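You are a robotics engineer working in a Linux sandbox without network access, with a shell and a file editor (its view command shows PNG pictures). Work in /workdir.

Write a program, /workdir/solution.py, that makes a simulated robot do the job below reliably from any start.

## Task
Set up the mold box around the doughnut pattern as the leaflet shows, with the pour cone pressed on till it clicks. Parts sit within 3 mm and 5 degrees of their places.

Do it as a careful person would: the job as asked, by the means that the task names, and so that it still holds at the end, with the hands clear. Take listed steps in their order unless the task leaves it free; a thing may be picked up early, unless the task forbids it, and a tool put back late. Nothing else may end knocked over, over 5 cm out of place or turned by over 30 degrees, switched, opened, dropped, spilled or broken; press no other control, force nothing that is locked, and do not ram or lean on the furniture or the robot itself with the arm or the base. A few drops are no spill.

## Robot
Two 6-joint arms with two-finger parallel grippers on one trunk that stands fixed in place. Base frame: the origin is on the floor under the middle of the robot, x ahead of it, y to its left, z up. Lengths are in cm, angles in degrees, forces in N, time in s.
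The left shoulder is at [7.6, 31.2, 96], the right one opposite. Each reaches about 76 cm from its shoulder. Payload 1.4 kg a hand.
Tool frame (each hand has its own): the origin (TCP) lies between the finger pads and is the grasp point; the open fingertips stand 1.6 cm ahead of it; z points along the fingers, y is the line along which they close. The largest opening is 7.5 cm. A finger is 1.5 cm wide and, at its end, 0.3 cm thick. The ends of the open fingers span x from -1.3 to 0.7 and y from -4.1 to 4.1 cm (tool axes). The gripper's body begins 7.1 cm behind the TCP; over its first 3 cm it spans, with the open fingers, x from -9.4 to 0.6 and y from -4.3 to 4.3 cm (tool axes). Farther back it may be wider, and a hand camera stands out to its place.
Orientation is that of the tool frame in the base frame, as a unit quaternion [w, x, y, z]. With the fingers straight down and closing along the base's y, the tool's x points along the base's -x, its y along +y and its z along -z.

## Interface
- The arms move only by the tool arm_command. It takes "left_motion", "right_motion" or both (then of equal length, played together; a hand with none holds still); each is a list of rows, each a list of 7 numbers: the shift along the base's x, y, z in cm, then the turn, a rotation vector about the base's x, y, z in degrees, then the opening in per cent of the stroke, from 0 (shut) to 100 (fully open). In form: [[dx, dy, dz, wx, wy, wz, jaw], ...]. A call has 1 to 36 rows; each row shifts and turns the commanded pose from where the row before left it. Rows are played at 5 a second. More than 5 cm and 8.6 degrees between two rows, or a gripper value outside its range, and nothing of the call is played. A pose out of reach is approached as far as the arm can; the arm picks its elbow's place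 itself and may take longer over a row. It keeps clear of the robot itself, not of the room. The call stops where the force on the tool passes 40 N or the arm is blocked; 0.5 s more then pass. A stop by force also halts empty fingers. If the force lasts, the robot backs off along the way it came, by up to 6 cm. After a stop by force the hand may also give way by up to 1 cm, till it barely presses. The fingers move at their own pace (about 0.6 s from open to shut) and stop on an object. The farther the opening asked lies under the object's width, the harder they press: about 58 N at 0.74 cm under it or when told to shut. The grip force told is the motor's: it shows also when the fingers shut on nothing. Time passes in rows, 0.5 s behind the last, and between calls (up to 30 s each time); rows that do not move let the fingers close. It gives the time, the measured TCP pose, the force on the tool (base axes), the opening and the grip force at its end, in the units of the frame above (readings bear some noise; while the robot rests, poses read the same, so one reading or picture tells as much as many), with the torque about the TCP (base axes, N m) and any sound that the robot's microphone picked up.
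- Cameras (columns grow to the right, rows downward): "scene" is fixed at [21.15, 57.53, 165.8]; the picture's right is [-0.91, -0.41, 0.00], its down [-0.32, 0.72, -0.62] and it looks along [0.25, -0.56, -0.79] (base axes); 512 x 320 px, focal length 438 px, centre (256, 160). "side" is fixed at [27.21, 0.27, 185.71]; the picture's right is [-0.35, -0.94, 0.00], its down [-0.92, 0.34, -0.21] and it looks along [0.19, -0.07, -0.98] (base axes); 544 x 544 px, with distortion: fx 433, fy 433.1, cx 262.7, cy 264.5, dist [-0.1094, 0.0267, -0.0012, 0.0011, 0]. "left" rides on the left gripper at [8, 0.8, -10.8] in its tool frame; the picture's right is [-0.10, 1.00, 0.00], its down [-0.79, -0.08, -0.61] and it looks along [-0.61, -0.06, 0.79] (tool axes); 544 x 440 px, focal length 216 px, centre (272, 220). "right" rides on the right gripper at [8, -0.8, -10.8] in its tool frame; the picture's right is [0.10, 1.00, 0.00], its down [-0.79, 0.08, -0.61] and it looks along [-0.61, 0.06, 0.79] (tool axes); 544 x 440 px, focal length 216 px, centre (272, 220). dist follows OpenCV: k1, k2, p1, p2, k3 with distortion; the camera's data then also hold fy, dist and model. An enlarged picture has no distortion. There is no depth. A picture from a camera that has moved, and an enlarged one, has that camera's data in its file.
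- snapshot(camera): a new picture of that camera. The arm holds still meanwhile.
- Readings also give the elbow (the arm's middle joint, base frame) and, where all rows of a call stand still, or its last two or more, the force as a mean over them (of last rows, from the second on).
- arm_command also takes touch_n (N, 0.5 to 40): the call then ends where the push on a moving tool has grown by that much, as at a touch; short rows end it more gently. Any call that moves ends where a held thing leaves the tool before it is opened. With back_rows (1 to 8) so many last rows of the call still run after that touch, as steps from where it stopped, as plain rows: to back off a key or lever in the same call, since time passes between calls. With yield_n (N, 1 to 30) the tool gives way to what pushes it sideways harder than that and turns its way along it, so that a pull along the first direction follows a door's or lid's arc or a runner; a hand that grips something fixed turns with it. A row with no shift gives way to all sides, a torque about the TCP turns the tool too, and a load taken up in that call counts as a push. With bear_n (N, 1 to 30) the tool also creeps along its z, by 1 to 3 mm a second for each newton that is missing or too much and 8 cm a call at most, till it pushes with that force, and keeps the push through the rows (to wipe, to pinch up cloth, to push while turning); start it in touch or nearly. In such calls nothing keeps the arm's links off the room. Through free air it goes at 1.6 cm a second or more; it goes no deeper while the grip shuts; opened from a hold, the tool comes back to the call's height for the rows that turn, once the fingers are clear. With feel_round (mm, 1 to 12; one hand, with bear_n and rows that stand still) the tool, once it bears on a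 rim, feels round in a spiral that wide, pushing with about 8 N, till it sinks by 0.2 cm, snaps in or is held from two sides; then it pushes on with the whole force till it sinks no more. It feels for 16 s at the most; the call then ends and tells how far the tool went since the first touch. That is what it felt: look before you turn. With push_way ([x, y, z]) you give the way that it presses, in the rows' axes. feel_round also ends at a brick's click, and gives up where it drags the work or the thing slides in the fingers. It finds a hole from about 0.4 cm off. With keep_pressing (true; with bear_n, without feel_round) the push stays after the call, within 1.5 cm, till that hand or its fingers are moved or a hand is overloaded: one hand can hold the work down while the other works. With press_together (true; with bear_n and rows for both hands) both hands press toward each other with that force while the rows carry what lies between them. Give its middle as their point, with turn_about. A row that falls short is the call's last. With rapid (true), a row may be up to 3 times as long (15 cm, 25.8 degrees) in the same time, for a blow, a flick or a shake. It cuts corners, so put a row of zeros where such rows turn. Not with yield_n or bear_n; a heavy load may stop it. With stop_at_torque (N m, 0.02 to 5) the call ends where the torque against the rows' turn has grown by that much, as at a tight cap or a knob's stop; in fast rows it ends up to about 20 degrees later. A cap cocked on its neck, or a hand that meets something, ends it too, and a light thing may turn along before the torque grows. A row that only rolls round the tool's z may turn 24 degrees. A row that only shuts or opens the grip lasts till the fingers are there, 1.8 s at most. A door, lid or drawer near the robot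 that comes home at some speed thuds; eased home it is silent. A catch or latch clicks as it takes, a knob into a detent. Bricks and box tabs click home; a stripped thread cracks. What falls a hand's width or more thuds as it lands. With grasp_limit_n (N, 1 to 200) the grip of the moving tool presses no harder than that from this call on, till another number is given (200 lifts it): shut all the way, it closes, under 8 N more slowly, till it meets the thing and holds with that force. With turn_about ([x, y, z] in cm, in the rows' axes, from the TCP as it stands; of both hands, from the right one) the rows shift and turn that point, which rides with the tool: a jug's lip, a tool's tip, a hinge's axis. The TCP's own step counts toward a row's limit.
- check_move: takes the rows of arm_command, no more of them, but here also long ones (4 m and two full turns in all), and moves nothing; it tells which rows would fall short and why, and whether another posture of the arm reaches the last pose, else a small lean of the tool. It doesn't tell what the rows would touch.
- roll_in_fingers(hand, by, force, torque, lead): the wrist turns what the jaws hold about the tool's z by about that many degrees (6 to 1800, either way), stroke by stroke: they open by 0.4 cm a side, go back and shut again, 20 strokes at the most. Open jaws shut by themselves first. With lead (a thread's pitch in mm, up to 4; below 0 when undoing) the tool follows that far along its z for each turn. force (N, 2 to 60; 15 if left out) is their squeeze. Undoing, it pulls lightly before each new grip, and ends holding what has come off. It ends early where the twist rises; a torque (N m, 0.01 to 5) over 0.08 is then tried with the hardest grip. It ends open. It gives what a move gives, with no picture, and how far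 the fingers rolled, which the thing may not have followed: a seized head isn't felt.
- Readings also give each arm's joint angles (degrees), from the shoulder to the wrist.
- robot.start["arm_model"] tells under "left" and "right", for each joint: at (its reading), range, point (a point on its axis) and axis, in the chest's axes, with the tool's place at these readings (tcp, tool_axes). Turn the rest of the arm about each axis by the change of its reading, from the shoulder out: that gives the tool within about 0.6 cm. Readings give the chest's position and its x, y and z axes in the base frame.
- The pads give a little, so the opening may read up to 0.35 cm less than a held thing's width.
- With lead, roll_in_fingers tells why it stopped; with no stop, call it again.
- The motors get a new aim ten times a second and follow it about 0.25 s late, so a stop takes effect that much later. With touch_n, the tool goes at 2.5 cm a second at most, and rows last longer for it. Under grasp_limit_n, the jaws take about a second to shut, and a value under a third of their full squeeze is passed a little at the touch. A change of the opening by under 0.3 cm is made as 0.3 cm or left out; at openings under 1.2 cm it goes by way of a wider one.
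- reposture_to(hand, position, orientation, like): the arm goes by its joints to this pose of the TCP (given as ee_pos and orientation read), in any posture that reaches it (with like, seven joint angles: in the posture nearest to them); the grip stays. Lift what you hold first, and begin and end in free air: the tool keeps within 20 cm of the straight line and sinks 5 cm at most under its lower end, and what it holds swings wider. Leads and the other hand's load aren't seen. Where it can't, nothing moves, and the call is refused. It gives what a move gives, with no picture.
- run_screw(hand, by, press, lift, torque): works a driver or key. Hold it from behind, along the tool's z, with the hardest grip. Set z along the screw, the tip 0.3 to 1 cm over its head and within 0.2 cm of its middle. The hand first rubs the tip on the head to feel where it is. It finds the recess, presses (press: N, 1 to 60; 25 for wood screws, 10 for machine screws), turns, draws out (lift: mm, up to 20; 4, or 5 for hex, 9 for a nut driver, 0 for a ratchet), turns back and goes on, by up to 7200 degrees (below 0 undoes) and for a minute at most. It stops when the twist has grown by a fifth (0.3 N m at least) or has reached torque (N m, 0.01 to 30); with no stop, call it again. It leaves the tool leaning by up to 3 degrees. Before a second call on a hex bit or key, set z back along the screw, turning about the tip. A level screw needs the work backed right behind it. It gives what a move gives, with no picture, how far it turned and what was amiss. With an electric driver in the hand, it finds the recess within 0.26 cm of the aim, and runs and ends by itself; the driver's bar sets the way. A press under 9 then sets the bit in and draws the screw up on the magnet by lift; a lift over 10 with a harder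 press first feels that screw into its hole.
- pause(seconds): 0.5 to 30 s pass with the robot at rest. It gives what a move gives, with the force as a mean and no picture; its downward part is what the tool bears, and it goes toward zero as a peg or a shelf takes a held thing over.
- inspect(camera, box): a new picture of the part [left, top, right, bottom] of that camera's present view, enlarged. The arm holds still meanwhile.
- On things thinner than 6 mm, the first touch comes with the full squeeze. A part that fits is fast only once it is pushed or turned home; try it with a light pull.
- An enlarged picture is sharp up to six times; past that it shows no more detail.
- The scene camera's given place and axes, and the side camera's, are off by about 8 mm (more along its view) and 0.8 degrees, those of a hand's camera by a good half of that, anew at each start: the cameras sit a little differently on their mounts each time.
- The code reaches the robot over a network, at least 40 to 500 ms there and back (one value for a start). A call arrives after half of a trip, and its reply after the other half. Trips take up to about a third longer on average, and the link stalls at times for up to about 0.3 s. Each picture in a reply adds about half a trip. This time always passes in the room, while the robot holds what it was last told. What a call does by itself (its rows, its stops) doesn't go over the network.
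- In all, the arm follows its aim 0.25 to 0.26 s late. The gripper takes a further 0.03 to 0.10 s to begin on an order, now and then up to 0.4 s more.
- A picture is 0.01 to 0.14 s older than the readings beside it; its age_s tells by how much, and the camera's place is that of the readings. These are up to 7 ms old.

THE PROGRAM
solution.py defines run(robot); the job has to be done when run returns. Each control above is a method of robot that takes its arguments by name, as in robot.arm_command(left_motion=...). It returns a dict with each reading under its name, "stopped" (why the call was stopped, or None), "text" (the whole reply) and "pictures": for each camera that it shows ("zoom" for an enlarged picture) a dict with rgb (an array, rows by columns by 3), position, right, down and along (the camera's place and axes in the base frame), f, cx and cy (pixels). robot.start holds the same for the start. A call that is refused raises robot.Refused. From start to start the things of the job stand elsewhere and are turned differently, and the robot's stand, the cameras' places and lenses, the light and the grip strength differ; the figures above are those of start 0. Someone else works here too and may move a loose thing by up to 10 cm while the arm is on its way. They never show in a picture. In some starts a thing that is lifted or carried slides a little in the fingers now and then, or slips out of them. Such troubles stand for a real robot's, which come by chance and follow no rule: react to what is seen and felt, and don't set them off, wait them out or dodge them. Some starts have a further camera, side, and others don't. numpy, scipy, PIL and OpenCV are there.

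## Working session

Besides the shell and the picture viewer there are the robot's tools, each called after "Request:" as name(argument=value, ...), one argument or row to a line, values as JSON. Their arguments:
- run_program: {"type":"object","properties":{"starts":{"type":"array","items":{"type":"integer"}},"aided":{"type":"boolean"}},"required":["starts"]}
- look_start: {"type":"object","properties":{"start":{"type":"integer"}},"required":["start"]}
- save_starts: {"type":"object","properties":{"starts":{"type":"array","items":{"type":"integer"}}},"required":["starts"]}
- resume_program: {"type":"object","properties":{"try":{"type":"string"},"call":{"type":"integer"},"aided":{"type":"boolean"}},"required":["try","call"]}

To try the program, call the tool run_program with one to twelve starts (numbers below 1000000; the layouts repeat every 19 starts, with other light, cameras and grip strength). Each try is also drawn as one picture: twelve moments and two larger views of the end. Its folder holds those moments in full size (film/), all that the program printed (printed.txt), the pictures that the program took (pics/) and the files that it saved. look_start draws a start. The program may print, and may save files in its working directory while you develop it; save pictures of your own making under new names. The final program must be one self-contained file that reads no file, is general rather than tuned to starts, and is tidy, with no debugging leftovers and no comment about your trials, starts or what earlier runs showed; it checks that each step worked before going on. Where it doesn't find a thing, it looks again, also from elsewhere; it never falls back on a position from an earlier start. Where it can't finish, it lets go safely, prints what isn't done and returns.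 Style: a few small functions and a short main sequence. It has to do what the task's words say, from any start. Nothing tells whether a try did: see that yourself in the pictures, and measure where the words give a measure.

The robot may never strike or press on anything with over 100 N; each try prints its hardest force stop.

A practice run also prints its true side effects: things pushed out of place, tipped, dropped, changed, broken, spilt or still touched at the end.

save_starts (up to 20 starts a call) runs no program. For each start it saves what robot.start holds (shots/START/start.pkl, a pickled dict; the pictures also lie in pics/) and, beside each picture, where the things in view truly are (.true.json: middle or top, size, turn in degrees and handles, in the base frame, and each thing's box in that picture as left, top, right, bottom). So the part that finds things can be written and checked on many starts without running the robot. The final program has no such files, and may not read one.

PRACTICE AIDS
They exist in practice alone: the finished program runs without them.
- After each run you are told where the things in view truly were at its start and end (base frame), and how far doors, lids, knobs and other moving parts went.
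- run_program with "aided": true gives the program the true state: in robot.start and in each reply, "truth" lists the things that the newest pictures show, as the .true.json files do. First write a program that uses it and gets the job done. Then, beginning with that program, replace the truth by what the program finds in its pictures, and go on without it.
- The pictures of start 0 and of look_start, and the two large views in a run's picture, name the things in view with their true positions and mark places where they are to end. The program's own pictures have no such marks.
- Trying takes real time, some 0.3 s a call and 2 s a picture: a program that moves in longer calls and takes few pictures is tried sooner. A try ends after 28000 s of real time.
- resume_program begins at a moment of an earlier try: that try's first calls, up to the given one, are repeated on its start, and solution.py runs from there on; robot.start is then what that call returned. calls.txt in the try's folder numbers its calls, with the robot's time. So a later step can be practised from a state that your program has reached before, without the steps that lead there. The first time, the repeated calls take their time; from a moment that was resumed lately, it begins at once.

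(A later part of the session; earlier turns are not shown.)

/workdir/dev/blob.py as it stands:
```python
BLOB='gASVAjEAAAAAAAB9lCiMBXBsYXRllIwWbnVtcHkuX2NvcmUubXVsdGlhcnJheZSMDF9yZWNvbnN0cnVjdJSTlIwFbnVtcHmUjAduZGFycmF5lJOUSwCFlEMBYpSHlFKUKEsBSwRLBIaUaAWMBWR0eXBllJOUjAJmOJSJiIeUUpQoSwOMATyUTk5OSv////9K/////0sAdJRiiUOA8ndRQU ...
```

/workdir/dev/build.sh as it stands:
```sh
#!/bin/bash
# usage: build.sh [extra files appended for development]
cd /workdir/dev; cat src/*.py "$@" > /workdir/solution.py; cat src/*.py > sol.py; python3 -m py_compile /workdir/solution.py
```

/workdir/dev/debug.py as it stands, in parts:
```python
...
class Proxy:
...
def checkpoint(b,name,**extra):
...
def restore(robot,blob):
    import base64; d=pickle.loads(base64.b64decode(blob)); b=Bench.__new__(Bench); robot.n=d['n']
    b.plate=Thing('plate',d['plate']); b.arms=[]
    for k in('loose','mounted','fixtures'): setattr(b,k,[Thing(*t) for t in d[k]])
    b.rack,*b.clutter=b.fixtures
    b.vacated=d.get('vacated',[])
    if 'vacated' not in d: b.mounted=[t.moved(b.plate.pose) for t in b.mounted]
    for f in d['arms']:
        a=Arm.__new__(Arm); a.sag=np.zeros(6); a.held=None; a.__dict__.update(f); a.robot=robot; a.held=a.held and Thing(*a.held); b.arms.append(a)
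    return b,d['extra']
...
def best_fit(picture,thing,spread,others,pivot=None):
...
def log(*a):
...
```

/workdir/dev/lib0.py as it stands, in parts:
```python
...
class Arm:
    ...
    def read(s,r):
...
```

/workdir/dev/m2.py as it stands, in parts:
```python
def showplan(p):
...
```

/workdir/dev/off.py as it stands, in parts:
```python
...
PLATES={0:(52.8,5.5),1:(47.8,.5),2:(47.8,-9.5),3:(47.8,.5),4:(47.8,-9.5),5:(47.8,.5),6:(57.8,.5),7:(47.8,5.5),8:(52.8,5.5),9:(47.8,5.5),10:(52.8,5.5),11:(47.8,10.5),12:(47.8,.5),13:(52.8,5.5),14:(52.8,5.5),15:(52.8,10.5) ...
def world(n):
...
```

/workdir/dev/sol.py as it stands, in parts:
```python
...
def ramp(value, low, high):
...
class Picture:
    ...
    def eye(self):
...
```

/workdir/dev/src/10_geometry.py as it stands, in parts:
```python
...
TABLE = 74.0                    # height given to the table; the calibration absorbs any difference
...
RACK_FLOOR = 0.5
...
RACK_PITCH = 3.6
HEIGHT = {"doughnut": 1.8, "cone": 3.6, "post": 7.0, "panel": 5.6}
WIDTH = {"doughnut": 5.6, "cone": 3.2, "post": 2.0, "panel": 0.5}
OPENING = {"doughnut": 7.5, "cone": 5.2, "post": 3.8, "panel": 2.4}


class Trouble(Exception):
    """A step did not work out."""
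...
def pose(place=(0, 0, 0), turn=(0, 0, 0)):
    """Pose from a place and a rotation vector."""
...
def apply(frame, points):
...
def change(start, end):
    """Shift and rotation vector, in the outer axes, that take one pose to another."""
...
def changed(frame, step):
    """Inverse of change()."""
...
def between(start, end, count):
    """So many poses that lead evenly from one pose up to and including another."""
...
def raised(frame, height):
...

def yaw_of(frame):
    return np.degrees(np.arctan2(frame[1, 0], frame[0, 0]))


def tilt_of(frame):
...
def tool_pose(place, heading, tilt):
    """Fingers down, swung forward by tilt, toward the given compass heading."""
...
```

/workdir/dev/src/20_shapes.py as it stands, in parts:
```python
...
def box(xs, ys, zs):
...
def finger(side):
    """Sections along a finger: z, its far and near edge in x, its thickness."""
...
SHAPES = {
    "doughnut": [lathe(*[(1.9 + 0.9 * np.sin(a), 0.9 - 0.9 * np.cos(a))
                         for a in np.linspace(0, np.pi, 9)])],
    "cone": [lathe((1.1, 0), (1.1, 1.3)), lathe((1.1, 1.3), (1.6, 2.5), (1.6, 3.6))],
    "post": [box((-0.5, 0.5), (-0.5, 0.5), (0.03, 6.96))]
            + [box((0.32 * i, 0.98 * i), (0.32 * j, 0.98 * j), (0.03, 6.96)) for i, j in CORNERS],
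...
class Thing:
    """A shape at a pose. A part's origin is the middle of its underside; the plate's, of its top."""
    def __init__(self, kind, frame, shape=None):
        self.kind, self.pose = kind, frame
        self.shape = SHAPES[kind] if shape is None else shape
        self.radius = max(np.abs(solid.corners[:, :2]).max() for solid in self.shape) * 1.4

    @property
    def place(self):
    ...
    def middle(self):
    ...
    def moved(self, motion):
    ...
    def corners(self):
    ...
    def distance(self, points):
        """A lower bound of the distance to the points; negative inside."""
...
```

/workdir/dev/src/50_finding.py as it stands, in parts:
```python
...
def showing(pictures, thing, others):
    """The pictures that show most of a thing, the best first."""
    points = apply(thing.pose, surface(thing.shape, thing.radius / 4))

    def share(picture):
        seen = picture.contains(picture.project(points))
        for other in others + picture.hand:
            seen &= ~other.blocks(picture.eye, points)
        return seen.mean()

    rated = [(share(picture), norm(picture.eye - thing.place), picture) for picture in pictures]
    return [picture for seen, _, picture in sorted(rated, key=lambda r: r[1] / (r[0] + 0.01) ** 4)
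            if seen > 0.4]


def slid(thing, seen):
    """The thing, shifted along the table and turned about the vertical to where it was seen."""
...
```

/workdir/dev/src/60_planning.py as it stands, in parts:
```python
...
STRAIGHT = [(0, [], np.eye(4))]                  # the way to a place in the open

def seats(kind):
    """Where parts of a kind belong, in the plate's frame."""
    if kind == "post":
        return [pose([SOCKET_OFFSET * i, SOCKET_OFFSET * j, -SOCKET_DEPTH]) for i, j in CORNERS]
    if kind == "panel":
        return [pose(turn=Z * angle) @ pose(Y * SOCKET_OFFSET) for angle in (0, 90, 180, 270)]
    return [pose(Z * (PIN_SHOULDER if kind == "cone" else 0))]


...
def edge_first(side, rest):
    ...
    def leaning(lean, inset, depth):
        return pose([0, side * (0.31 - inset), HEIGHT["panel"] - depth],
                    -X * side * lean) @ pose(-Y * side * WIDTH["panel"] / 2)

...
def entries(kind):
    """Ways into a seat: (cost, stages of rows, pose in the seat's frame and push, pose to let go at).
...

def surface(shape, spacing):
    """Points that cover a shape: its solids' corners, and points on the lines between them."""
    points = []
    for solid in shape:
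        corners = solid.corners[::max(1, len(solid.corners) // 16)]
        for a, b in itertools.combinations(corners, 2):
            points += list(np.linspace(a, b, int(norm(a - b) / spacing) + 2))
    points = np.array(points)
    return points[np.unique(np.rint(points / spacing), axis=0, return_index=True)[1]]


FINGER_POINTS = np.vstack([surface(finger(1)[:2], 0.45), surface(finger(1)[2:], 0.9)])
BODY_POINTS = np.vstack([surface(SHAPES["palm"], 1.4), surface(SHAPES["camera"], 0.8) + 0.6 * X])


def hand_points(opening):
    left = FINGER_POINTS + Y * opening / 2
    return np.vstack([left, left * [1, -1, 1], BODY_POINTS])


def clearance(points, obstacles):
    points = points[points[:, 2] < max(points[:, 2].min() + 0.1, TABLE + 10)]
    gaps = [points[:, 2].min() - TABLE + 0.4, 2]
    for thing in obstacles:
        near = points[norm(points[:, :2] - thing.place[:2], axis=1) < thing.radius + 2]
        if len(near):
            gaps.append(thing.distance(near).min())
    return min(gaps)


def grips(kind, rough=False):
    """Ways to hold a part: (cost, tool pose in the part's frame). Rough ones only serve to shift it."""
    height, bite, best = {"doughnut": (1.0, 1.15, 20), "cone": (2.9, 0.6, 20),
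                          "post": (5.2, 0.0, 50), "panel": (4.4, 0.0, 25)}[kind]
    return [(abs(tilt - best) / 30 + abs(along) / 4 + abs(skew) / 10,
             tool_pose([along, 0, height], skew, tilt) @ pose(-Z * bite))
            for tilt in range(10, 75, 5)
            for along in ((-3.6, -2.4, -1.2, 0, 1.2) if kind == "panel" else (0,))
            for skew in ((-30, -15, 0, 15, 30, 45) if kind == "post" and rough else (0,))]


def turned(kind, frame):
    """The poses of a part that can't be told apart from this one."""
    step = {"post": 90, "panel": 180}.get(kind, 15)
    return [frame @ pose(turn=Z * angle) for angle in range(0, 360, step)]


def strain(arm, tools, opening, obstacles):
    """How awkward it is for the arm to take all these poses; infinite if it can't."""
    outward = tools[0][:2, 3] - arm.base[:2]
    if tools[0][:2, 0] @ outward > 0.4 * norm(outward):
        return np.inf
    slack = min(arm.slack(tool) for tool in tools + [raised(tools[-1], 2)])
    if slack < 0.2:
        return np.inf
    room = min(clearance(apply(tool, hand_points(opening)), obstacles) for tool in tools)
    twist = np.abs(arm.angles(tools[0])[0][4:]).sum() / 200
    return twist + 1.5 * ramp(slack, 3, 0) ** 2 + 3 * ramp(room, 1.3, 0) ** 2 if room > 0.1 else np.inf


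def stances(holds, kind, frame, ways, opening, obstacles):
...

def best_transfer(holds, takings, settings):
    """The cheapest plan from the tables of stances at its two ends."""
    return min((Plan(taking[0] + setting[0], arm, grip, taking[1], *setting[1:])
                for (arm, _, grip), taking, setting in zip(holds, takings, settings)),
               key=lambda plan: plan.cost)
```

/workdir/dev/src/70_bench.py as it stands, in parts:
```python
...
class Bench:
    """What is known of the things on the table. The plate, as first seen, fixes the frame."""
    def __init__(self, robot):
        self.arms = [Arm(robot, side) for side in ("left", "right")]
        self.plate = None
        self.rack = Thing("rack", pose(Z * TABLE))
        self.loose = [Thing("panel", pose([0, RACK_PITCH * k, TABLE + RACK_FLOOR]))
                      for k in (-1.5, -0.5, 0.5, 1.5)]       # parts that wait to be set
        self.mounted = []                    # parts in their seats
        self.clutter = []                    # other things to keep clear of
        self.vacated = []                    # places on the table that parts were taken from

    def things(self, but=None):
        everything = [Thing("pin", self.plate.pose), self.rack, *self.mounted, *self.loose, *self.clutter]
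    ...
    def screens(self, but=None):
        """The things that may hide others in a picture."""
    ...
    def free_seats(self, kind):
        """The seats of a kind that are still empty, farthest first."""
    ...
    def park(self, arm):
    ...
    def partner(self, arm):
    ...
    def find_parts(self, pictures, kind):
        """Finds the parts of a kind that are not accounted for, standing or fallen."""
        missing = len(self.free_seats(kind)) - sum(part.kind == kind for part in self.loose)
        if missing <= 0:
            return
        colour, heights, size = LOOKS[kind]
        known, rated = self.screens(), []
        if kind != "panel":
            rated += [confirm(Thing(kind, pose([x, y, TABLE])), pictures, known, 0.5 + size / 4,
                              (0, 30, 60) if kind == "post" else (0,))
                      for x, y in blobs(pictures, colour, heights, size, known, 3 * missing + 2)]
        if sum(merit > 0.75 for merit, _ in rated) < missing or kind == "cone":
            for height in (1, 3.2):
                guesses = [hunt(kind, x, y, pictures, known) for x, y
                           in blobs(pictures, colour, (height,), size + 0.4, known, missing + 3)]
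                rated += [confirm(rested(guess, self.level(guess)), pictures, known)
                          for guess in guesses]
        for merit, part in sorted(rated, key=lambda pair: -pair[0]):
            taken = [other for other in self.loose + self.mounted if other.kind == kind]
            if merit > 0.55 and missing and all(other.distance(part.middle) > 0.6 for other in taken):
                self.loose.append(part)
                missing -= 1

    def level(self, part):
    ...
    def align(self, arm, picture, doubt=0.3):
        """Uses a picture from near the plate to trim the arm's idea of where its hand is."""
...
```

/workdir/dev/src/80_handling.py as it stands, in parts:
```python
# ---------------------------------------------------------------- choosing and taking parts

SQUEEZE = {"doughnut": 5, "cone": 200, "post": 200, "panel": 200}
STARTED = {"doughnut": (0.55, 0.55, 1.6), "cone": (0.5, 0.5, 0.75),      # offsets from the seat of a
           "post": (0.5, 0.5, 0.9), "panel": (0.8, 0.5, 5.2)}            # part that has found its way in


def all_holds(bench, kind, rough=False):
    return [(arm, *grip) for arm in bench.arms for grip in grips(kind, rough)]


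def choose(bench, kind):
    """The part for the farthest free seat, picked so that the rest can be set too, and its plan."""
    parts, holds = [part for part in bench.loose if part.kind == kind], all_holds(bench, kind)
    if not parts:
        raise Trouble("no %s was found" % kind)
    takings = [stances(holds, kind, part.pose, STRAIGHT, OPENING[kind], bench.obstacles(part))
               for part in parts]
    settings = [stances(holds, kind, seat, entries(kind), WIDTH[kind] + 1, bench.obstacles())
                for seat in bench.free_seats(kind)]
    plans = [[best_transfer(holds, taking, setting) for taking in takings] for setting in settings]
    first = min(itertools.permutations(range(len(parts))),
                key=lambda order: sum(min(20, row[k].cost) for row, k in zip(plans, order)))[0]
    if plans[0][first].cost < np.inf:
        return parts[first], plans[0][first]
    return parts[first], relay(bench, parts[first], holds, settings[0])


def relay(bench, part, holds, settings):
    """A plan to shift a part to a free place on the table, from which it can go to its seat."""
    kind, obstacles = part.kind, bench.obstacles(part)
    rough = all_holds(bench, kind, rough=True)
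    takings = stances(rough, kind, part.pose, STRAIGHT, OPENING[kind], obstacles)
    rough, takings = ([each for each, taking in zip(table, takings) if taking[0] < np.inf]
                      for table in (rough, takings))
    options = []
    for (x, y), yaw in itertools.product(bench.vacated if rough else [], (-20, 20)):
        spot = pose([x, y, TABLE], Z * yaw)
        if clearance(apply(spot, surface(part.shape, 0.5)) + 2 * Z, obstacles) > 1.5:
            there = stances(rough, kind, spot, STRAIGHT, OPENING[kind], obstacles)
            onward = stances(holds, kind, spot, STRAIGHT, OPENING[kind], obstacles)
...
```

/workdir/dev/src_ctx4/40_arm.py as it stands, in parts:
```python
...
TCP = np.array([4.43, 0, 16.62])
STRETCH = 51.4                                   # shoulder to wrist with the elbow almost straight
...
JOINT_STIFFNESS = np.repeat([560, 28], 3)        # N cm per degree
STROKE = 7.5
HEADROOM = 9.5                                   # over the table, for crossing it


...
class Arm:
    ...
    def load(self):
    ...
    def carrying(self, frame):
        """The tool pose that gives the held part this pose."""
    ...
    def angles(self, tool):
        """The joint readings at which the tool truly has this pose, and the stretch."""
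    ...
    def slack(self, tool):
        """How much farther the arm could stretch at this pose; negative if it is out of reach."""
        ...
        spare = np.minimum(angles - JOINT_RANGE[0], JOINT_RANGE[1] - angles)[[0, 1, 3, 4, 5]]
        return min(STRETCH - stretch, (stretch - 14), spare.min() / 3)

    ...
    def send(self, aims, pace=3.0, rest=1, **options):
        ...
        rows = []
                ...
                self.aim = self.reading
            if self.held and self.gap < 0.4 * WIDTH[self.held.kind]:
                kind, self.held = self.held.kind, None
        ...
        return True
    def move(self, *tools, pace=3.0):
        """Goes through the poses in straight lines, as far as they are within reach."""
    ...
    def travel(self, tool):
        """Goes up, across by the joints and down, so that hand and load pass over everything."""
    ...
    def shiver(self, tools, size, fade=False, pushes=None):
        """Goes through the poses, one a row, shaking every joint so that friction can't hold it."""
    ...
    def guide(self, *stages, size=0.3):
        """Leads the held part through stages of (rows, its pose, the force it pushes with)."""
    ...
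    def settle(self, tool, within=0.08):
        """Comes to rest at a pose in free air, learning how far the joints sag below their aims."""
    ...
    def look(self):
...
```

```bash
cd /workdir/dev; python3 - <<'E'
def sub(f,a,b):
    s=open(f).read(); assert a in s,(f,a); open(f,'w').write(s.replace(a,b))
sub('src/10_geometry.py','''WIDTH = {"doughnut": 5.6, "cone": 3.2, "post": 2.0, "panel": 0.5}
OPENING = {"doughnut": 7.5, "cone": 5.2, "post": 3.8, "panel": 2.4}
''','''PANEL_THICKNESS = 0.5
''')
sub('src/10_geometry.py','''def yaw_of(''','''def backed(tool, distance):
    """The tool drawn back from what is between its fingers, as steeply upward as they allow."""
    across = tool[:3, 1]
    way = Z - across * across[2] if abs(across[2]) < 0.9 else -tool[:3, 2]
    return pose(way / norm(way) * distance) @ tool


def yaw_of(''')
sub('src/40_arm.py','''self.gap < 0.4 * WIDTH[self.held.kind]''','''self.gap < 0.4 * width(self.held)''')
sub('src/40_arm.py','''        return min(STRETCH - stretch, (stretch - 14), spare.min() / 3)''','''        rear = apply(tool, REAR_POINTS)[:, 0].min() - self.base[0] - self.errors[12]
        return min(STRETCH - stretch, stretch - 14, spare.min() / 3, 2 * (rear - TRUNK_FRONT))''')
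sub('src/40_arm.py','''STROKE = 7.5
''','''STROKE = 7.5
TRUNK_FRONT = 9.3                                # how far ahead of the shoulders the hands must stay
''')
s=open('src/60_planning.py').read()
a=s.index('def surface('); b=s.index('def clearance(')
body=s[a:b]; s=s[:a]+s[b:]
body=body.replace('''

def hand_points''','''REAR_POINTS = np.vstack([solid.corners for solid in SHAPES["palm"] + SHAPES["camera"]]
                        + [box((-7.5, -1.5), (-3, 3), (-26, -20)).corners])


def hand_points''').replace('''surface(finger(1)[2:], 0.9)])
''','''surface(finger(1)[2:], 0.9)])
FINGER_POINTS[:, 2] = np.minimum(FINGER_POINTS[:, 2], 1.15)      # the very tips may touch things
''')
open('src/20_shapes.py','a').write('''
def width(held):
    """The extent along the fingers' closing line of a thing that is posed in the tool's frame."""
    return np.ptp(held.corners()[:, 1])


'''+body)
a=s.index('def clearance(')
s=s[:a].replace('WIDTH["panel"]','PANEL_THICKNESS')+'''def clearance(points, obstacles):
    points = points[points[:, 2] < max(points[:, 2].min() + 0.1, TABLE + 10)]
    gaps = [points[:, 2].min() - TABLE, 2]
    for thing in obstacles:
        near = points[norm(points[:, :2] - thing.middle[:2], axis=1) < thing.radius + 2]
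        if len(near):
            gaps.append(thing.distance(near).min())
    return min(gaps)


def grip_at(point, tilt, bite, heading=0):
    """A tool pose whose fingers hold a point that lies bite cm ahead of the TCP."""
    return tool_pose(point, heading, tilt) @ pose(-Z * bite)


def grips(kind, rough=False):
    """Ways to hold a part: (cost, tool pose in the part's frame).

    Those with an added cost are for a part that lies on its side. Rough ones only serve to shift it.
    """
    height, bite, best = {"doughnut": (1.0, 1.15, 20), "cone": (2.9, 0.6, 20),
                          "post": (5.2, 0.0, 50), "panel": (4.4, 0.0, 25)}[kind]
    ways = [(abs(tilt - best) / 30 + abs(along) / 4 + abs(skew) / 10,
             grip_at([along, 0, height], tilt, bite, skew))
            for tilt in range(10, 75, 5)
            for along in ((-3.6, -2.4, -1.2, 0, 1.2) if kind == "panel" else (0,))
            for skew in ((-30, -15, 0, 15, 30, 45) if kind == "post" and rough else (0,))]
    if kind == "post":
        ways += [(1, grip_at(Z * height, tilt, 1.0)) for tilt in range(55, 130 if rough else 75, 5)
                 for height in ((3.5, 5.5) if rough else (5.2, 5.8))]
    if kind == "cone" and rough:
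        ways += [(1, grip_at(Z * height, tilt, 0.7)) for tilt in range(50, 320, 10)
                 for height in (0.7, 2.9)]
    if kind == "panel":
        ways += [(2 + abs(tilt) / 20, pose([along, 0, HEIGHT[kind] / 2], X * roll)
                  @ grip_at(0 * Z, tilt, 1.2 + 0.01 * abs(tilt)))
                 for tilt in range(-30, 40, 10) for along in (-2, 0, 2) for roll in (90, -90)]
    return ways


def turned(kind, frame, flips):
    """The poses of a part that can't be told apart from this one."""
    step = {"post": 90, "panel": 180}.get(kind, 15)
    frames = [frame]
    if flips and kind in ("post", "panel"):
        frames.append(frame @ pose(Z * HEIGHT[kind], Y * 180))
    return [each @ pose(turn=Z * angle) for each in frames for angle in range(0, 360, step)]


def strain(arm, tools, opening, obstacles):
    """How awkward it is for the arm to take all these poses; infinite if it can't."""
    outward = tools[0][:2, 3] - arm.base[:2]
    if tools[0][2, 2] > 0.3 or tools[0][:2, 0] @ outward > 0.4 * norm(outward) * -tools[0][2, 2] + 50 * (abs(tools[0][2, 1]) > 0.9):
        return np.inf
    slack = min(arm.slack(tool) for tool in tools + [backed(tools[-1], 2)])
    if slack < 0.2:
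        return np.inf
    room = min(clearance(apply(tool, hand_points(opening)), obstacles) for tool in tools)
    twist = np.abs(arm.angles(tools[0])[0][4:]).sum() / 200
    return twist + 2.5 * ramp(slack, 3, 0) ** 2 + 3 * ramp(room, 1.3, 0) ** 2 if room > 0.1 else np.inf


def stances(holds, kind, frame, ways, obstacles):
    """For each hold (arm, cost, grip), the best (cost, part's pose, stages, last pose) at a place."""
    table = []
    for arm, cost, grip in holds:
        opening = width(Thing(kind, inv(grip))) + (1.8 if ways is STRAIGHT else 1)
        rated = []
        for seat, (extra, stages, last) in itertools.product(turned(kind, frame, ways is STRAIGHT), ways):
            tools = [seat @ each @ grip for each in [last] + [stage[1] for stage in stages[1::-1]]]
            rated.append((cost / 2 + extra + strain(arm, tools, opening, obstacles), seat, stages, last))
        table.append(min(rated, key=lambda stance: stance[0]))
    return table


'''+s[s.index('def best_transfer('):]
s=s.replace('''    outward = tools[0][:2, 3] - arm.base[:2]
    if tools[0][2, 2] > 0.3 or tools[0][:2, 0] @ outward > 0.4 * norm(outward) * -tools[0][2, 2] + 50 * (abs(tools[0][2, 1]) > 0.9):
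        return np.inf
''','''    if tools[0][2, 2] > 0.3 or arm.slack(tools[0]) < 0.2:
        return np.inf
''')
open('src/60_planning.py','w').write(s)
sub('src/20_shapes.py','''        self.radius = max(np.abs(solid.corners[:, :2]).max() for solid in self.shape) * 1.4
''','''        self.radius = max(norm(solid.corners, axis=1).max() for solid in self.shape)
''')
sub('src/50_finding.py','thing.radius / 4','thing.radius / 6')
sub('src/70_bench.py','''        self.vacated = []                    # places on the table that parts were taken from
''','''        self.vacated = []                    # places on the table that parts were taken from
        self.tried = []                      # arms and grips that have not brought this step home
''')
open('src/80_handling.py','w').write('''# ---------------------------------------------------------------- choosing and taking parts

SQUEEZE = {"doughnut": 5, "cone": 200, "post": 200, "panel": 200}
STARTED = {"doughnut": (0.55, 0.55, 1.6), "cone": (0.5, 0.5, 0.75),      # offsets from the seat of a
           "post": (0.5, 0.5, 0.9), "panel": (0.8, 0.5, 5.2)}            # part that has found its way in
RESTS = {"doughnut": [(0.9, 0 * Y, [0])],        # ways to rest on the table: middle's height, turn, yaws
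         "cone": [(1.8, 0 * Y, [0]), (1.43, 78.7 * Y, range(0, 360, 45))],
         "post": [(3.5, 0 * Y, [-20, 20]), (1.0, 90 * Y, range(0, 180, 30))],
         "panel": [(0.25, 90 * X, range(0, 180, 45))]}


def all_holds(bench, kind, rough=False):
    return [(arm, cost + 1.5 * sum(arm is used and norm(change(grip, old)) < 8
                                   for used, old in bench.tried), grip)
            for arm in bench.arms for cost, grip in grips(kind, rough)]


def choose(bench, kind):
    """The part for the farthest free seat, picked so that the rest can be set too, and its plan."""
    parts, holds = [part for part in bench.loose if part.kind == kind], all_holds(bench, kind)
    if not parts:
        raise Trouble("no %s was found" % kind)
    takings = [stances(holds, kind, part.pose, STRAIGHT, bench.obstacles(part)) for part in parts]
    settings = [stances(holds, kind, seat, entries(kind), bench.obstacles())
                for seat in bench.free_seats(kind)]
    plans = [[best_transfer(holds, taking, setting) for taking in takings] for setting in settings]
    first = min(itertools.permutations(range(len(parts))),
                key=lambda order: sum(min(20, row[k].cost) for row, k in zip(plans, order)))[0]
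    options = [(parts[first], plans[0][first])]
    if plans[0][first].cost > min(settings[0], key=lambda stance: stance[0])[0] + 4:
        options += [(part, plan) for part in parts for plan in relays(bench, part, holds, settings[0])]
    part, plan = min(options, key=lambda option: option[1].cost)
    if plan.cost == np.inf:
        raise Trouble("the %s is out of reach" % kind)
    return part, plan


def resting_places(bench, part):
    """Poses in which a part can be left in the rack or on bare table."""
    places = bench.vacated + [part.middle[:2]] * int(part.corners()[:, 2].min() < TABLE + 0.2)
    spots = [pose([x, y, TABLE + height], Z * yaw) @ pose(turn=turn) @ pose(-Z * HEIGHT[part.kind] / 2)
             for x, y in places for height, turn, yaws in RESTS[part.kind] for yaw in yaws]
    spots += [bench.rack.pose @ slot for slot in RACK_SLOTS if part.kind == "panel"]
    return [spot for spot in spots
            if clearance(apply(raised(spot, 2), surface(part.shape, 0.5)), bench.obstacles(part)) > 0.6]


def relays(bench, part, holds, settings):
    """Plans to shift a part to a resting place from which it can go to its seat."""
    kind, obstacles = part.kind, bench.obstacles(part)
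    rough = all_holds(bench, kind, rough=True)
    takings = stances(rough, kind, part.pose, STRAIGHT, obstacles)
    rough, takings = ([each for each, taking in zip(table, takings) if taking[0] < np.inf]
                      for table in (rough, takings))
    for spot in resting_places(bench, part) if rough else []:
        plan = best_transfer(rough, takings, stances(rough, kind, spot, STRAIGHT, obstacles))
        if plan.cost < np.inf:
            onward = best_transfer(holds, stances(holds, kind, spot, STRAIGHT, obstacles), settings)
            yield plan._replace(cost=plan.cost + 1 + min(onward.cost, 12))


def sighting(bench, arm, part, spread):
    """A part as the hand's camera shows it from where it is now, or None."""
    picture = arm.look()
    bench.align(arm, picture)
    seen = best_fit(arm.zoom(picture, part.corners(), 35), part, spread,
                    bench.screens(part) + picture.hand, pose(part.middle))
    return seen if seen.support > 0.55 else None


def approach(bench, arm, part, grip):
    """Brings the open fingers around a part, measuring it anew on the way."""
    tool, narrow = part.pose @ grip, width(Thing(part.kind, inv(grip)))
    rise = (part.corners() - apply(tool, 1.6 * Z)) @ (backed(tool, 1) - tool)[:3, 3]
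    arm.trim = np.eye(4)
    arm.jaw = min(STROKE, narrow + 2 * max(np.arange(0.9, 1.8, 0.2), key=lambda margin: min(
        margin, clearance(apply(tool, hand_points(narrow + 2 * margin)), bench.obstacles(part)) + 0.3)))
    arm.travel(backed(tool, rise.max() + 2.5))
    for _ in range(2):
        seen = sighting(bench, arm, part, [0.6, 0.6, 0.5, 0.7, 0.7, 8])
        if seen is None:
            bench.loose.remove(part)
            raise Trouble("the %s is not where it was" % part.kind)
        arm.trim = raised(arm.trim, part.middle[2] - seen.middle[2])
        part.pose = slid(part, seen).pose
        arm.settle(backed(part.pose @ grip, rise.max() + 1.5), 0.2)
    arm.move(part.pose @ grip, pace=1.0)
    arm.shiver([part.pose @ grip] * 8, 0.5, fade=True)


def take(bench, arm, part, grip):
    """Picks a part up."""
    bench.park(bench.partner(arm))
    approach(bench, arm, part, grip)
    miss = change(np.eye(4), inv(arm.tool) @ part.pose @ grip)
    if norm(miss[:3]) > 1.2:
        raise Trouble("the fingers did not get to the %s" % part.kind)
    held = Thing(part.kind, changed(np.eye(4), miss * [1, 0, 1, 0, 1, 0]) @ inv(grip))
    bench.loose.remove(part)
    arm.grip(0, SQUEEZE[part.kind])
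    if not 0.6 * width(held) < arm.gap < width(held) + 0.3:
        raise Trouble("the grasp missed the %s" % part.kind)
    if part.corners()[:, 2].min() < TABLE + 0.2:
        bench.vacated.append(part.middle[:2])
    arm.held = held
    arm.move(backed(arm.tool, 2.5), pace=0.8)


def see_held(arm, picture):
    """Measures how the part lies in the fingers, where it may have slid or swung."""
    guess, fits = arm.load[0], []
    zoom = arm.zoom(picture, guess.corners(), 35)
    for swing in (0, 10, -10, 22, -22):
        swung = guess.moved(arm.tool @ pose(turn=Y * swing) @ inv(arm.tool))
        fits.append(best_fit(zoom, swung, [0.5, 0.05, 0.5, 0.3, 5, 0.3], picture.hand, arm.tool))
        if fits[-1].support > 0.72:
            break
    seen = max(fits, key=lambda found: found.support - 0.05 * (found is not fits[0]))
    if seen.support > 0.5:
        arm.held.pose = inv(arm.tool) @ seen.pose


# ---------------------------------------------------------------- setting parts

def offset_from(arm, frame):
    return apply(inv(frame), arm.load[0].place)


def take_aim(bench, arm, frame):
    """Holds the part at a pose, and measures the plate and the part from there."""
    arm.move(arm.carrying(frame))
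    arm.settle(arm.carrying(frame), 0.15)
    picture = arm.look()
    bench.align(arm, picture, 0.12) or bench.align(arm, picture, 0.4)
    see_held(arm, picture)


def enter(arm, seat, stages):
    """Leads the held part through the stages; gives the last one in the base frame."""
    stages = [(rows, seat @ frame, seat[:3, :3] @ push) for rows, frame, push in stages]
    arm.move(arm.carrying(stages[0][1]))
    arm.settle(arm.carrying(stages[0][1]))
    arm.guide(*stages, size=0.4)
    return stages[-1]


def lower(arm, stage, goal, force):
    """Lowers the held part from a stage toward a pose, step by step, as long as it follows."""
    for frame in between(stage[1], goal, int(norm(change(stage[1], goal)[:3]) / 1.3) + 1):
        arm.guide(stage, stage := (7, frame, -Z * force))
        if arm.load[0].place[2] > frame[2, 3] + 0.7:
            break


def click_home(arm, seat):
    """Presses the cone down, harder each time, till it clicks."""
    for force in (10, 15, 20, 26, 32, 38):
        arm.guide((0, seat, -Z * (force - 6)), (4, seat, -Z * force), size=0.2)
        if "snap" in arm.reply["text"] or "click" in arm.reply["text"]:
            return True
    return False


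def let_go(arm):
    """Eases off, opens the fingers and draws the hand clear."""
    arm.shiver([arm.tool] * 5, 0.3, fade=True)
    arm.held = None
    arm.grip(min(STROKE, arm.gap + 1.5))
    arm.move(backed(arm.tool, 4), pace=1.0)


def put_down(bench, arm, spot):
    """Leaves the held part at a resting place."""
    part = Thing(arm.held.kind, spot)
    arm.travel(arm.carrying(raised(spot, 3)))
    take_aim(bench, arm, raised(spot, 2))
    arm.settle(arm.carrying(raised(spot, 2)))
    lower(arm, (0, raised(spot, 2), 0 * Z), spot, 2)
    let_go(arm)
    bench.loose.append(part)


def set_in(bench, arm, seat, stages, last):
    """Brings the held part into its seat and lets go of it; each new attempt is a little aside."""
    kind, aside = arm.held.kind, None
    above = raised(seat @ stages[0][1], 1.3)
    arm.travel(raised(arm.carrying(above), 2) @ pose(-3 * Z))
    bench.align(arm, arm.look())
    for steps in (0, 1, 0, -1, 2, -2):
        take_aim(bench, arm, above)
        stage = enter(arm, seat @ pose(steps * aside) if steps else seat, stages)
        offset = offset_from(arm, seat)
        if (np.abs(offset) < STARTED[kind]).all():
            break
        aside = -np.sign(offset) * [0.2, 0.1, 0] if aside is None else aside
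        arm.move(raised(arm.tool, 1.2), pace=0.5)
    else:
        raise Trouble("the %s did not go in" % kind)
    lower(arm, stage, seat @ last, {"doughnut": 0, "panel": 1.5}.get(kind, 4))
    if kind == "cone" and not click_home(arm, seat):
        raise Trouble("the cone did not click")
    let_go(arm)


def check_seated(bench, arm, part):
    """Looks whether a part has stayed in its seat. For the cone, the click has told."""
    if part.kind != "cone":
        seen = sighting(bench, arm, part, [0.25, 0.25, 0.5, 0.7, 0.7, 1])
        if seen is None or norm(seen.middle - part.middle) > 0.45:
            raise Trouble("the %s is not in its seat" % part.kind)


def advance(bench, kind):
    """Moves one part of a kind to its seat, or at least to where it can be taken better."""
    part, plan = choose(bench, kind)
    part.pose = plan.start
    bench.tried.append((plan.arm, plan.grip))
    take(bench, plan.arm, part, plan.grip)
    if plan.stages:
        set_in(bench, plan.arm, plan.goal, plan.stages, plan.last)
        check_seated(bench, plan.arm, Thing(kind, plan.goal))
        bench.mounted.append(Thing(kind, plan.goal))
        bench.tried = []
    else:
        put_down(bench, plan.arm, plan.goal)


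def withdraw(bench, arm):
    """Puts down what the hand holds, at the handiest resting place, and parks the arm."""
    if arm.held:
        part, hold = arm.load[0], [(arm, 0, inv(arm.held.pose))]
        arm.move(raised(arm.tool, 2), pace=0.6)
        rated = [stances(hold, part.kind, spot, STRAIGHT, bench.obstacles())[0]
                 for spot in resting_places(bench, part)]
        put_down(bench, arm, min(rated, key=lambda stance: stance[0])[1])
    elif arm.gap > 0.2 and arm.jaw == 0:
        let_go(arm)
    bench.park(arm)


''')
open('src/90_main.py','w').write('''# ---------------------------------------------------------------- the job

def worked(step, *arguments):
    """Runs a step and tells whether it went through."""
    try:
        step(*arguments)
    except Trouble as trouble:
        print("Setback: %s." % trouble)
        return False
    return True


def assemble(bench):
    """Looks what is there and sets the remaining parts in the leaflet's order."""
    bench.survey()
    for kind in HEIGHT:
        while bench.free_seats(kind):
            if len(bench.tried) > 8:
                raise Trouble("the %s could not be set" % kind)
            advance(bench, kind)


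def run(robot):
    bench = Bench(robot)
    for _ in range(10):
        done = worked(assemble, bench)
        for arm in sorted(bench.arms, key=lambda arm: arm.tool[2, 3]):
            worked(withdraw, bench, arm) or worked(withdraw, bench, arm)
        if done:
            print("The mold box is set up.")
            return
    for kind in HEIGHT:
        missing = len(seats(kind)) - sum(part.kind == kind for part in bench.mounted)
        if missing:
            print("Not done: %d x %s still to be set." % (missing, kind))
''')
sub('src/70_bench.py','''        self.loose = [Thing("panel", pose([0, RACK_PITCH * k, TABLE + RACK_FLOOR]))
                      for k in (-1.5, -0.5, 0.5, 1.5)]       # parts that wait to be set
''','''        self.loose = [Thing("panel", self.rack.pose @ slot) for slot in RACK_SLOTS]   # parts to be set
''')
sub('src/60_planning.py','''

def seats(''','''RACK_SLOTS = [pose([0, RACK_PITCH * k, RACK_FLOOR]) for k in (-1.5, -0.5, 0.5, 1.5)]


def seats(''')
sub('src/70_bench.py','''                self.loose.append(part)
                missing -= 1
''','''                homes = [Thing(kind, seat) for seat in self.free_seats(kind) if kind != "cone"]
                homes = [home for home in homes if norm(home.middle - part.middle) < 0.5]
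                self.mounted += homes
                self.loose += [] if homes else [part]
                missing -= 1
''')
sub('debug.py',"    b.vacated=d.get","    b.tried=[]; b.vacated=d.get")
sub('t23.py',"    b.vacated=","    b.tried=[]; b.vacated=")
E
cat > m1.py <<'E'
_advance=advance
def advance(b,kind):
    checkpoint(b,'%d'%b.arms[0].robot.n)
    try: _advance(b,kind)
    except Trouble as e:
        print('#%d'%b.arms[0].robot.n,end=' '); log('TROUBLE',b.arms[0].robot.n,e); checkpoint(b,'t%d'%b.arms[0].robot.n); raise
_survey=Bench.survey; SKIP=[]
def survey(b):
    if SKIP: SKIP.pop(); return
    DBG['surveys']=DBG.get('surveys',0)+1
    if DBG['surveys']>DBG.get('max',4): raise SystemExit
    if b.plate: checkpoint(b,'s%d'%b.arms[0].robot.n)
    _survey(b); log('survey',len(b.loose),len(b.mounted),[(t.kind,t.middle.round(1),round(tilt_of(t.pose))) for t in b.loose if 1<tilt_of(t.pose)<179])
Bench.survey=survey
_Bench=Bench; _run=run
def run(robot):
    global Bench
    robot=Proxy(robot)
    if 'BLOB' in globals():
        b,x=restore(robot,BLOB); Bench=lambda r:b
        if not BLOBNAME.startswith(('t','s')): SKIP.append(1)
    try: _run(robot)
    except SystemExit: print('dev stop')
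E
cat >> m2.py <<'E'
_sighting=sighting
def sighting(b,arm,part,spread):
    r=_sighting(b,arm,part,spread); log('  seated' if spread[0]<.3 else '  seen',None if r is None else ((r.middle-part.middle).round(2),'%.2f'%r.support)); return r
E
cat > ck.sh <<'E'
#!/bin/bash
# usage: ck.sh runfolder name -> blob.py
echo "BLOBNAME='$2'; BLOB='$(base64 -w0 /workdir/runs/$1/ck_$2.pkl)'" > /workdir/dev/blob.py
python3 -c "import pickle;print('call',pickle.load(open('/workdir/runs/$1/ck_$2.pkl','rb'))['n'])"
E
./build.sh debug.py m2.py m1.py; cat t17.py
```

```text
from off import *
import sys
from multiprocessing import Pool
exec(open('m2.py').read().split('_choose')[0])
def bench(n):
    plate,L,rack,arms=world(n); b=Bench.__new__(Bench); b.plate=Thing('plate',plate); b.arms=arms; b.loose=L; b.mounted=[]; b.fixtures=[rack]; b.vacated=[]; return b
def go(n):
    t0=time.time(); b=bench(n); txt=f'{n} {PLATES[n]}'
    for k in ('doughnut','cone','post','panel'):
        while b.free_seats(k):
            try: part,p=choose(b,k)
            except Trouble as e: txt+='\n    '+str(e); b.mounted.append(Thing(k,b.free_seats(k)[0])); b.loose.remove([x for x in b.loose if x.kind==k][0]); continue
            b.loose.remove(part); (b.mounted if p.stages else b.loose).append(Thing(k,p.goal))
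            if k!='panel': b.vacated.append(part.place[:2])
            if p.cost>4 or not p.stages: txt+='\n    '+k+' '+showplan(p)
    return txt+f' {time.time()-t0:.0f}s'
if __name__=='__main__':
    for t in Pool(2).map(go,[int(a) for a in sys.argv[1:]] or range(19)): print(t)
```

```bash
cd /workdir/dev; cat > t17.py <<'E'
from off import *
import sys
from multiprocessing import Pool
exec(open('m2.py').read().split('_choose')[0])
def bench(n):
    plate,L,rack,arms=world(n); b=Bench.__new__(Bench); b.plate=Thing('plate',plate); b.arms=arms; b.loose=L; b.mounted=[]; b.rack=rack; b.clutter=[]; b.tried=[]; b.vacated=[]; return b
def play(b,k,limit=4,every=False):
    txt=''; n=0
    while b.free_seats(k) and n<9:
        n+=1
        try: part,p=choose(b,k)
        except Trouble as e: return txt+'\n    FAIL '+str(e)
        b.loose.remove(part); (b.mounted if p.stages else b.loose).append(Thing(k,p.goal))
        if part.corners()[:,2].min()<74.2: b.vacated.append(part.middle[:2])
        if p.cost>limit or not p.stages or 1<tilt_of(part.pose)<179: txt+='\n    '+k+' '+showplan(p)+' tilt %.0f>%.0f'%(tilt_of(part.pose),tilt_of(p.goal))
    return txt+('\n    LOOP' if n>=9 else '')
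def go(n):
    t0=time.time(); b=bench(n); txt=f'{n} {PLATES[n]}'
    for k in ('doughnut','cone','post','panel'): txt+=play(b,k)
    return txt+f' {time.time()-t0:.0f}s'
if __name__=='__main__':
    for t in Pool(2).map(go,[int(a) for a in sys.argv[1:]] or range(19)): print(t)
E
export OMP_NUM_THREADS=1; python3 t17.py
```

```text
0 (52.8, 5.5)
    post r1.5 t50 a0 h11>20 [ 45. -14.]>[ 56. -14.] RELAY tilt 0>0
    post r1.4 t50 a0 h20>20 [ 56. -14.]>[ 56. -14.] RELAY tilt 0>0
    post r1.4 t50 a0 h20>20 [ 56. -14.]>[ 56. -14.] RELAY tilt 0>0
    post r1.4 t50 a0 h20>20 [ 56. -14.]>[ 56. -14.] RELAY tilt 0>0
    post r1.4 t50 a0 h20>20 [ 56. -14.]>[ 56. -14.] RELAY tilt 0>0
    post r1.4 t50 a0 h20>20 [ 56. -14.]>[ 56. -14.] RELAY tilt 0>0
    post r1.4 t50 a0 h20>20 [ 56. -14.]>[ 56. -14.] RELAY tilt 0>0
    LOOP
    panel l4.9 t55 a0 h-23>-90 [55. 24.]>[59.  5.] L4 tilt 0>0 105s
1 (47.8, 0.5) 31s
2 (47.8, -9.5)
    panel l4.4 t55 a0 h-30>-90 [52.  8.]>[ 54. -10.] L4 tilt 0>0 29s
3 (47.8, 0.5) 30s
4 (47.8, -9.5) 29s
5 (47.8, 0.5) 31s
6 (57.8, 0.5)
    panel l10.3 t55 a-4 h33>-90 [46. 24.]>[64.  0.] L12 tilt 0>0 25s
7 (47.8, 5.5) 31s
8 (52.8, 5.5) 29s
9 (47.8, 5.5) 31s
10 (52.8, 5.5) 28s
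11 (47.8, 10.5) 28s
12 (47.8, 0.5) 31s
13 (52.8, 5.5) 28s
14 (52.8, 5.5) 29s
15 (52.8, 10.5) 27s
16 (47.8, 0.5) 30s
17 (52.8, 5.5)
    post r4.6 t65 a-1 h67>0 [67.  2.]>[47. -0.] tilt 0>0
    panel l4.8 t55 a0 h29>-90 [49. 31.]>[59.  5.] L4 tilt 0>0 30s
18 (57.8, -9.5)
    post r2.3 t50 a0 h22>20 [ 40. -14.]>[ 40. -14.] RELAY tilt 0>0
    post r2.4 t50 a0 h20>20 [ 40. -14.]>[ 40. -14.] RELAY tilt 0>0
    post r2.4 t50 a0 h20>20 [ 40. -14.]>[ 40. -14.] RELAY tilt 0>0
    post r2.4 t50 a0 h20>20 [ 40. -14.]>[ 40. -14.] RELAY tilt 0>0
    post r2.4 t50 a0 h20>20 [ 40. -14.]>[ 40. -14.] RELAY tilt 0>0
    post r2.4 t50 a0 h20>20 [ 40. -14.]>[ 40. -14.] RELAY tilt 0>0
    post r2.4 t50 a0 h20>20 [ 40. -14.]>[ 40. -14.] RELAY tilt 0>0
    post r2.4 t50 a0 h20>20 [ 40. -14.]>[ 40. -14.] RELAY tilt 0>0
    post r2.4 t50 a0 h20>20 [ 40. -14.]>[ 40. -14.] RELAY tilt 0>0
    LOOP
    panel r9.2 t55 a0 h6>90 [54. 13.]>[ 64. -10.] L12 tilt 0>0 201s
```

```bash
cd /workdir/dev; python3 - <<'E'
def sub(f,a,b):
    s=open(f).read(); assert a in s,(f,a); open(f,'w').write(s.replace(a,b))
sub('src/80_handling.py','''    first = min(itertools.permutations(range(len(parts))),
                key=lambda order: sum(min(20, row[k].cost) for row, k in zip(plans, order)))[0]
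    options = [(parts[first], plans[0][first])]
    if plans[0][first].cost > min(settings[0], key=lambda stance: stance[0])[0] + 4:
        options += [(part, plan) for part in parts for plan in relays(bench, part, holds, settings[0])]
    part, plan = min(options, key=lambda option: option[1].cost)
''','''    first = min(itertools.permutations(range(len(parts))), key=lambda order: sum(
        min(25 - 2 * turn, row[k].cost) for turn, (row, k) in enumerate(zip(plans, order))))[0]
    part, plan = parts[first], plans[0][first]
    if plan.cost > min(stance[0] for stance in settings[0]) + 4:
        plan = min([plan, *relays(bench, part, holds, settings[0])], key=lambda each: each.cost)
''')
E
./build.sh debug.py m2.py m1.py
cat > t26.py <<'E'
from t17 import *
def go(a):
    n,k,mode=a; R=np.random.default_rng(n*7+len(k)); t0=time.time(); b=bench(n)
    for kk in HEIGHT:
        if kk==k: break
        for p in [p for p in b.loose if p.kind==kk]: b.loose.remove(p); b.vacated.append(p.place[:2]); b.mounted.append(Thing(kk,b.free_seats(kk)[0]))
    parts=[p for p in b.loose if p.kind==k]; p=parts[R.integers(len(parts))]; b.loose.remove(p)
    if k!='panel': b.vacated.append(p.place[:2])
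    h,turn,_=RESTS[k][-1] if mode=='lie' else (1.8,180*Y,0)
    for i in range(200):
        xy=p.place[:2]+R.normal(size=2)*(3+i*.1); q=Thing(k,pose([*xy,74+h],Z*R.uniform(0,360))@pose(turn=turn)@pose(-Z*HEIGHT[k]/2))
        if min(o.distance(apply(q.pose,surface(q.shape,.5))).min() for o in b.obstacles())>.3 and xy[0]>28: break
    b.loose.append(q)
    return f'{n} {k} at {xy.round(0)} axis {q.pose[:2,2].round(1)}'+play(b,k,9)+f' {time.time()-t0:.0f}s'
if __name__=='__main__':
    for t in Pool(2).imap(go,[(n,sys.argv[1],sys.argv[2]) for n in ([int(a) for a in sys.argv[3:]] or range(19))]): print(t.replace('\n    '+sys.argv[1],' |').replace('\n',' '))
E
export OMP_NUM_THREADS=1; python3 t17.py 0 18; timeout 500 python3 t26.py post lie
```

```text
0 (52.8, 5.5)
    post l5.0 t50 a0 h-32>-35 [66.  3.]>[50. 17.] RELAY tilt 0>0
    panel l4.9 t55 a0 h-23>-90 [55. 24.]>[59.  5.] L4 tilt 0>0 28s
18 (57.8, -9.5)
    post l5.6 t50 a0 h10>-40 [64.  4.]>[ 40. -14.] RELAY tilt 0>0
    panel r9.2 t55 a0 h6>90 [54. 13.]>[ 64. -10.] L12 tilt 0>0 25s
0 post at [55. -9.] axis [0.9 0.5] | l4.9 t50 a0 h-32>-35 [66.  3.]>[50. 17.] RELAY tilt 0>0 | r6.7 t110 a-1 h29>60 [ 52. -10.]>[ 41. -28.] RELAY tilt 90>90 | r2.8 t65 a-1 h60>0 [ 41. -28.]>[47. -0.] tilt 90>0 11s
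1 post at [ 55. -13.] axis [0.9 0.4] | r6.0 t105 a-1 h25>0 [ 51. -15.]>[ 30. -28.] RELAY tilt 90>90 | r2.6 t65 a-1 h0>0 [ 30. -28.]>[42. -6.] tilt 90>0 10s
2 post at [ 43. -39.] axis [0.9 0.5] | r4.8 t65 a-1 h30>0 [ 40. -41.]>[ 42. -16.] tilt 90>0 10s
3 post at [ 44. -15.] axis [-0.7  0.7] | r2.9 t65 a-1 h-48>0 [ 42. -13.]>[42. -6.] tilt 90>0 7s
4 post at [ 52. -41.] axis [-0.4  0.9] | r5.5 t90 a-1 h-64>0 [ 50. -38.]>[ 31. -35.] RELAY tilt 90>90 | r2.5 t65 a-1 h0>0 [ 31. -35.]>[ 42. -16.] tilt 90>0 11s
5 post at [ 52. -14.] axis [-0.5 -0.9] | r6.7 t105 a-1 h60>-30 [ 51. -17.]>[ 35. -13.] RELAY tilt 90>90 | r2.8 t65 a-1 h-30>0 [ 35. -13.]>[42. -6.] tilt 90>0 12s
6 post at [ 50. -24.] axis [-0.7 -0.7] | r5.9 t90 a-1 h44>90 [ 47. -26.]>[ 37. -12.] RELAY tilt 90>90 | r3.1 t65 a-1 h90>90 [ 37. -12.]>[52. -6.] tilt 90>0 10s
7 post at [ 38. -10.] axis [ 0.9 -0.4] | r2.9 t65 a-1 h-24>0 [35. -8.]>[42. -0.] tilt 90>0 7s
8 post at [58. 21.] axis [-0.4  0.9] | l5.1 t55 a-1 h115>0 [60. 18.]>[59. 12.] tilt 90>0 9s
9 post at [ 68. -16.] axis [-0.3  1. ]     FAIL the post is out of reach 7s
10 post at [ 43. -14.] axis [-0.5 -0.9] | r6.0 t90 a-1 h61>60 [ 42. -17.]>[ 40. -30.] RELAY tilt 90>90 | r2.8 t65 a-1 h60>0 [ 40. -30.]>[47. -0.] tilt 90>0 11s
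11 post at [ 68. -24.] axis [-0.8 -0.6]     FAIL the post is out of reach 6s
12 post at [ 53. -27.] axis [-0.4 -0.9] | r3.2 t65 a-1 h-112>0 [ 54. -24.]>[42. -6.] tilt 90>0 6s
13 post at [ 55. -15.] axis [-0.7  0.7] | r3.7 t65 a-1 h137>0 [ 57. -17.]>[47. -0.] tilt 90>0 6s
14 post at [64. -6.] axis [-0.3  1. ]     FAIL the post is out of reach 7s
15 post at [ 38. -11.] axis [-0.5  0.9] | r3.1 t65 a-1 h119>0 [ 40. -14.]>[47. 16.] tilt 90>0 6s
16 post at [ 54. -27.] axis [ 1.  -0.3] | r6.1 t95 a-1 h-18>-30 [ 51. -25.]>[ 37. -21.] RELAY tilt 90>90 | r2.8 t65 a-1 h-30>0 [ 37. -21.]>[42. -6.] tilt 90>0 11s
17 post at [65.  6.] axis [0.4 0.9]     FAIL the post is out of reach 7s
18 post at [67.  2.] axis [-0.8  0.6]     FAIL the post is out of reach 5s
```

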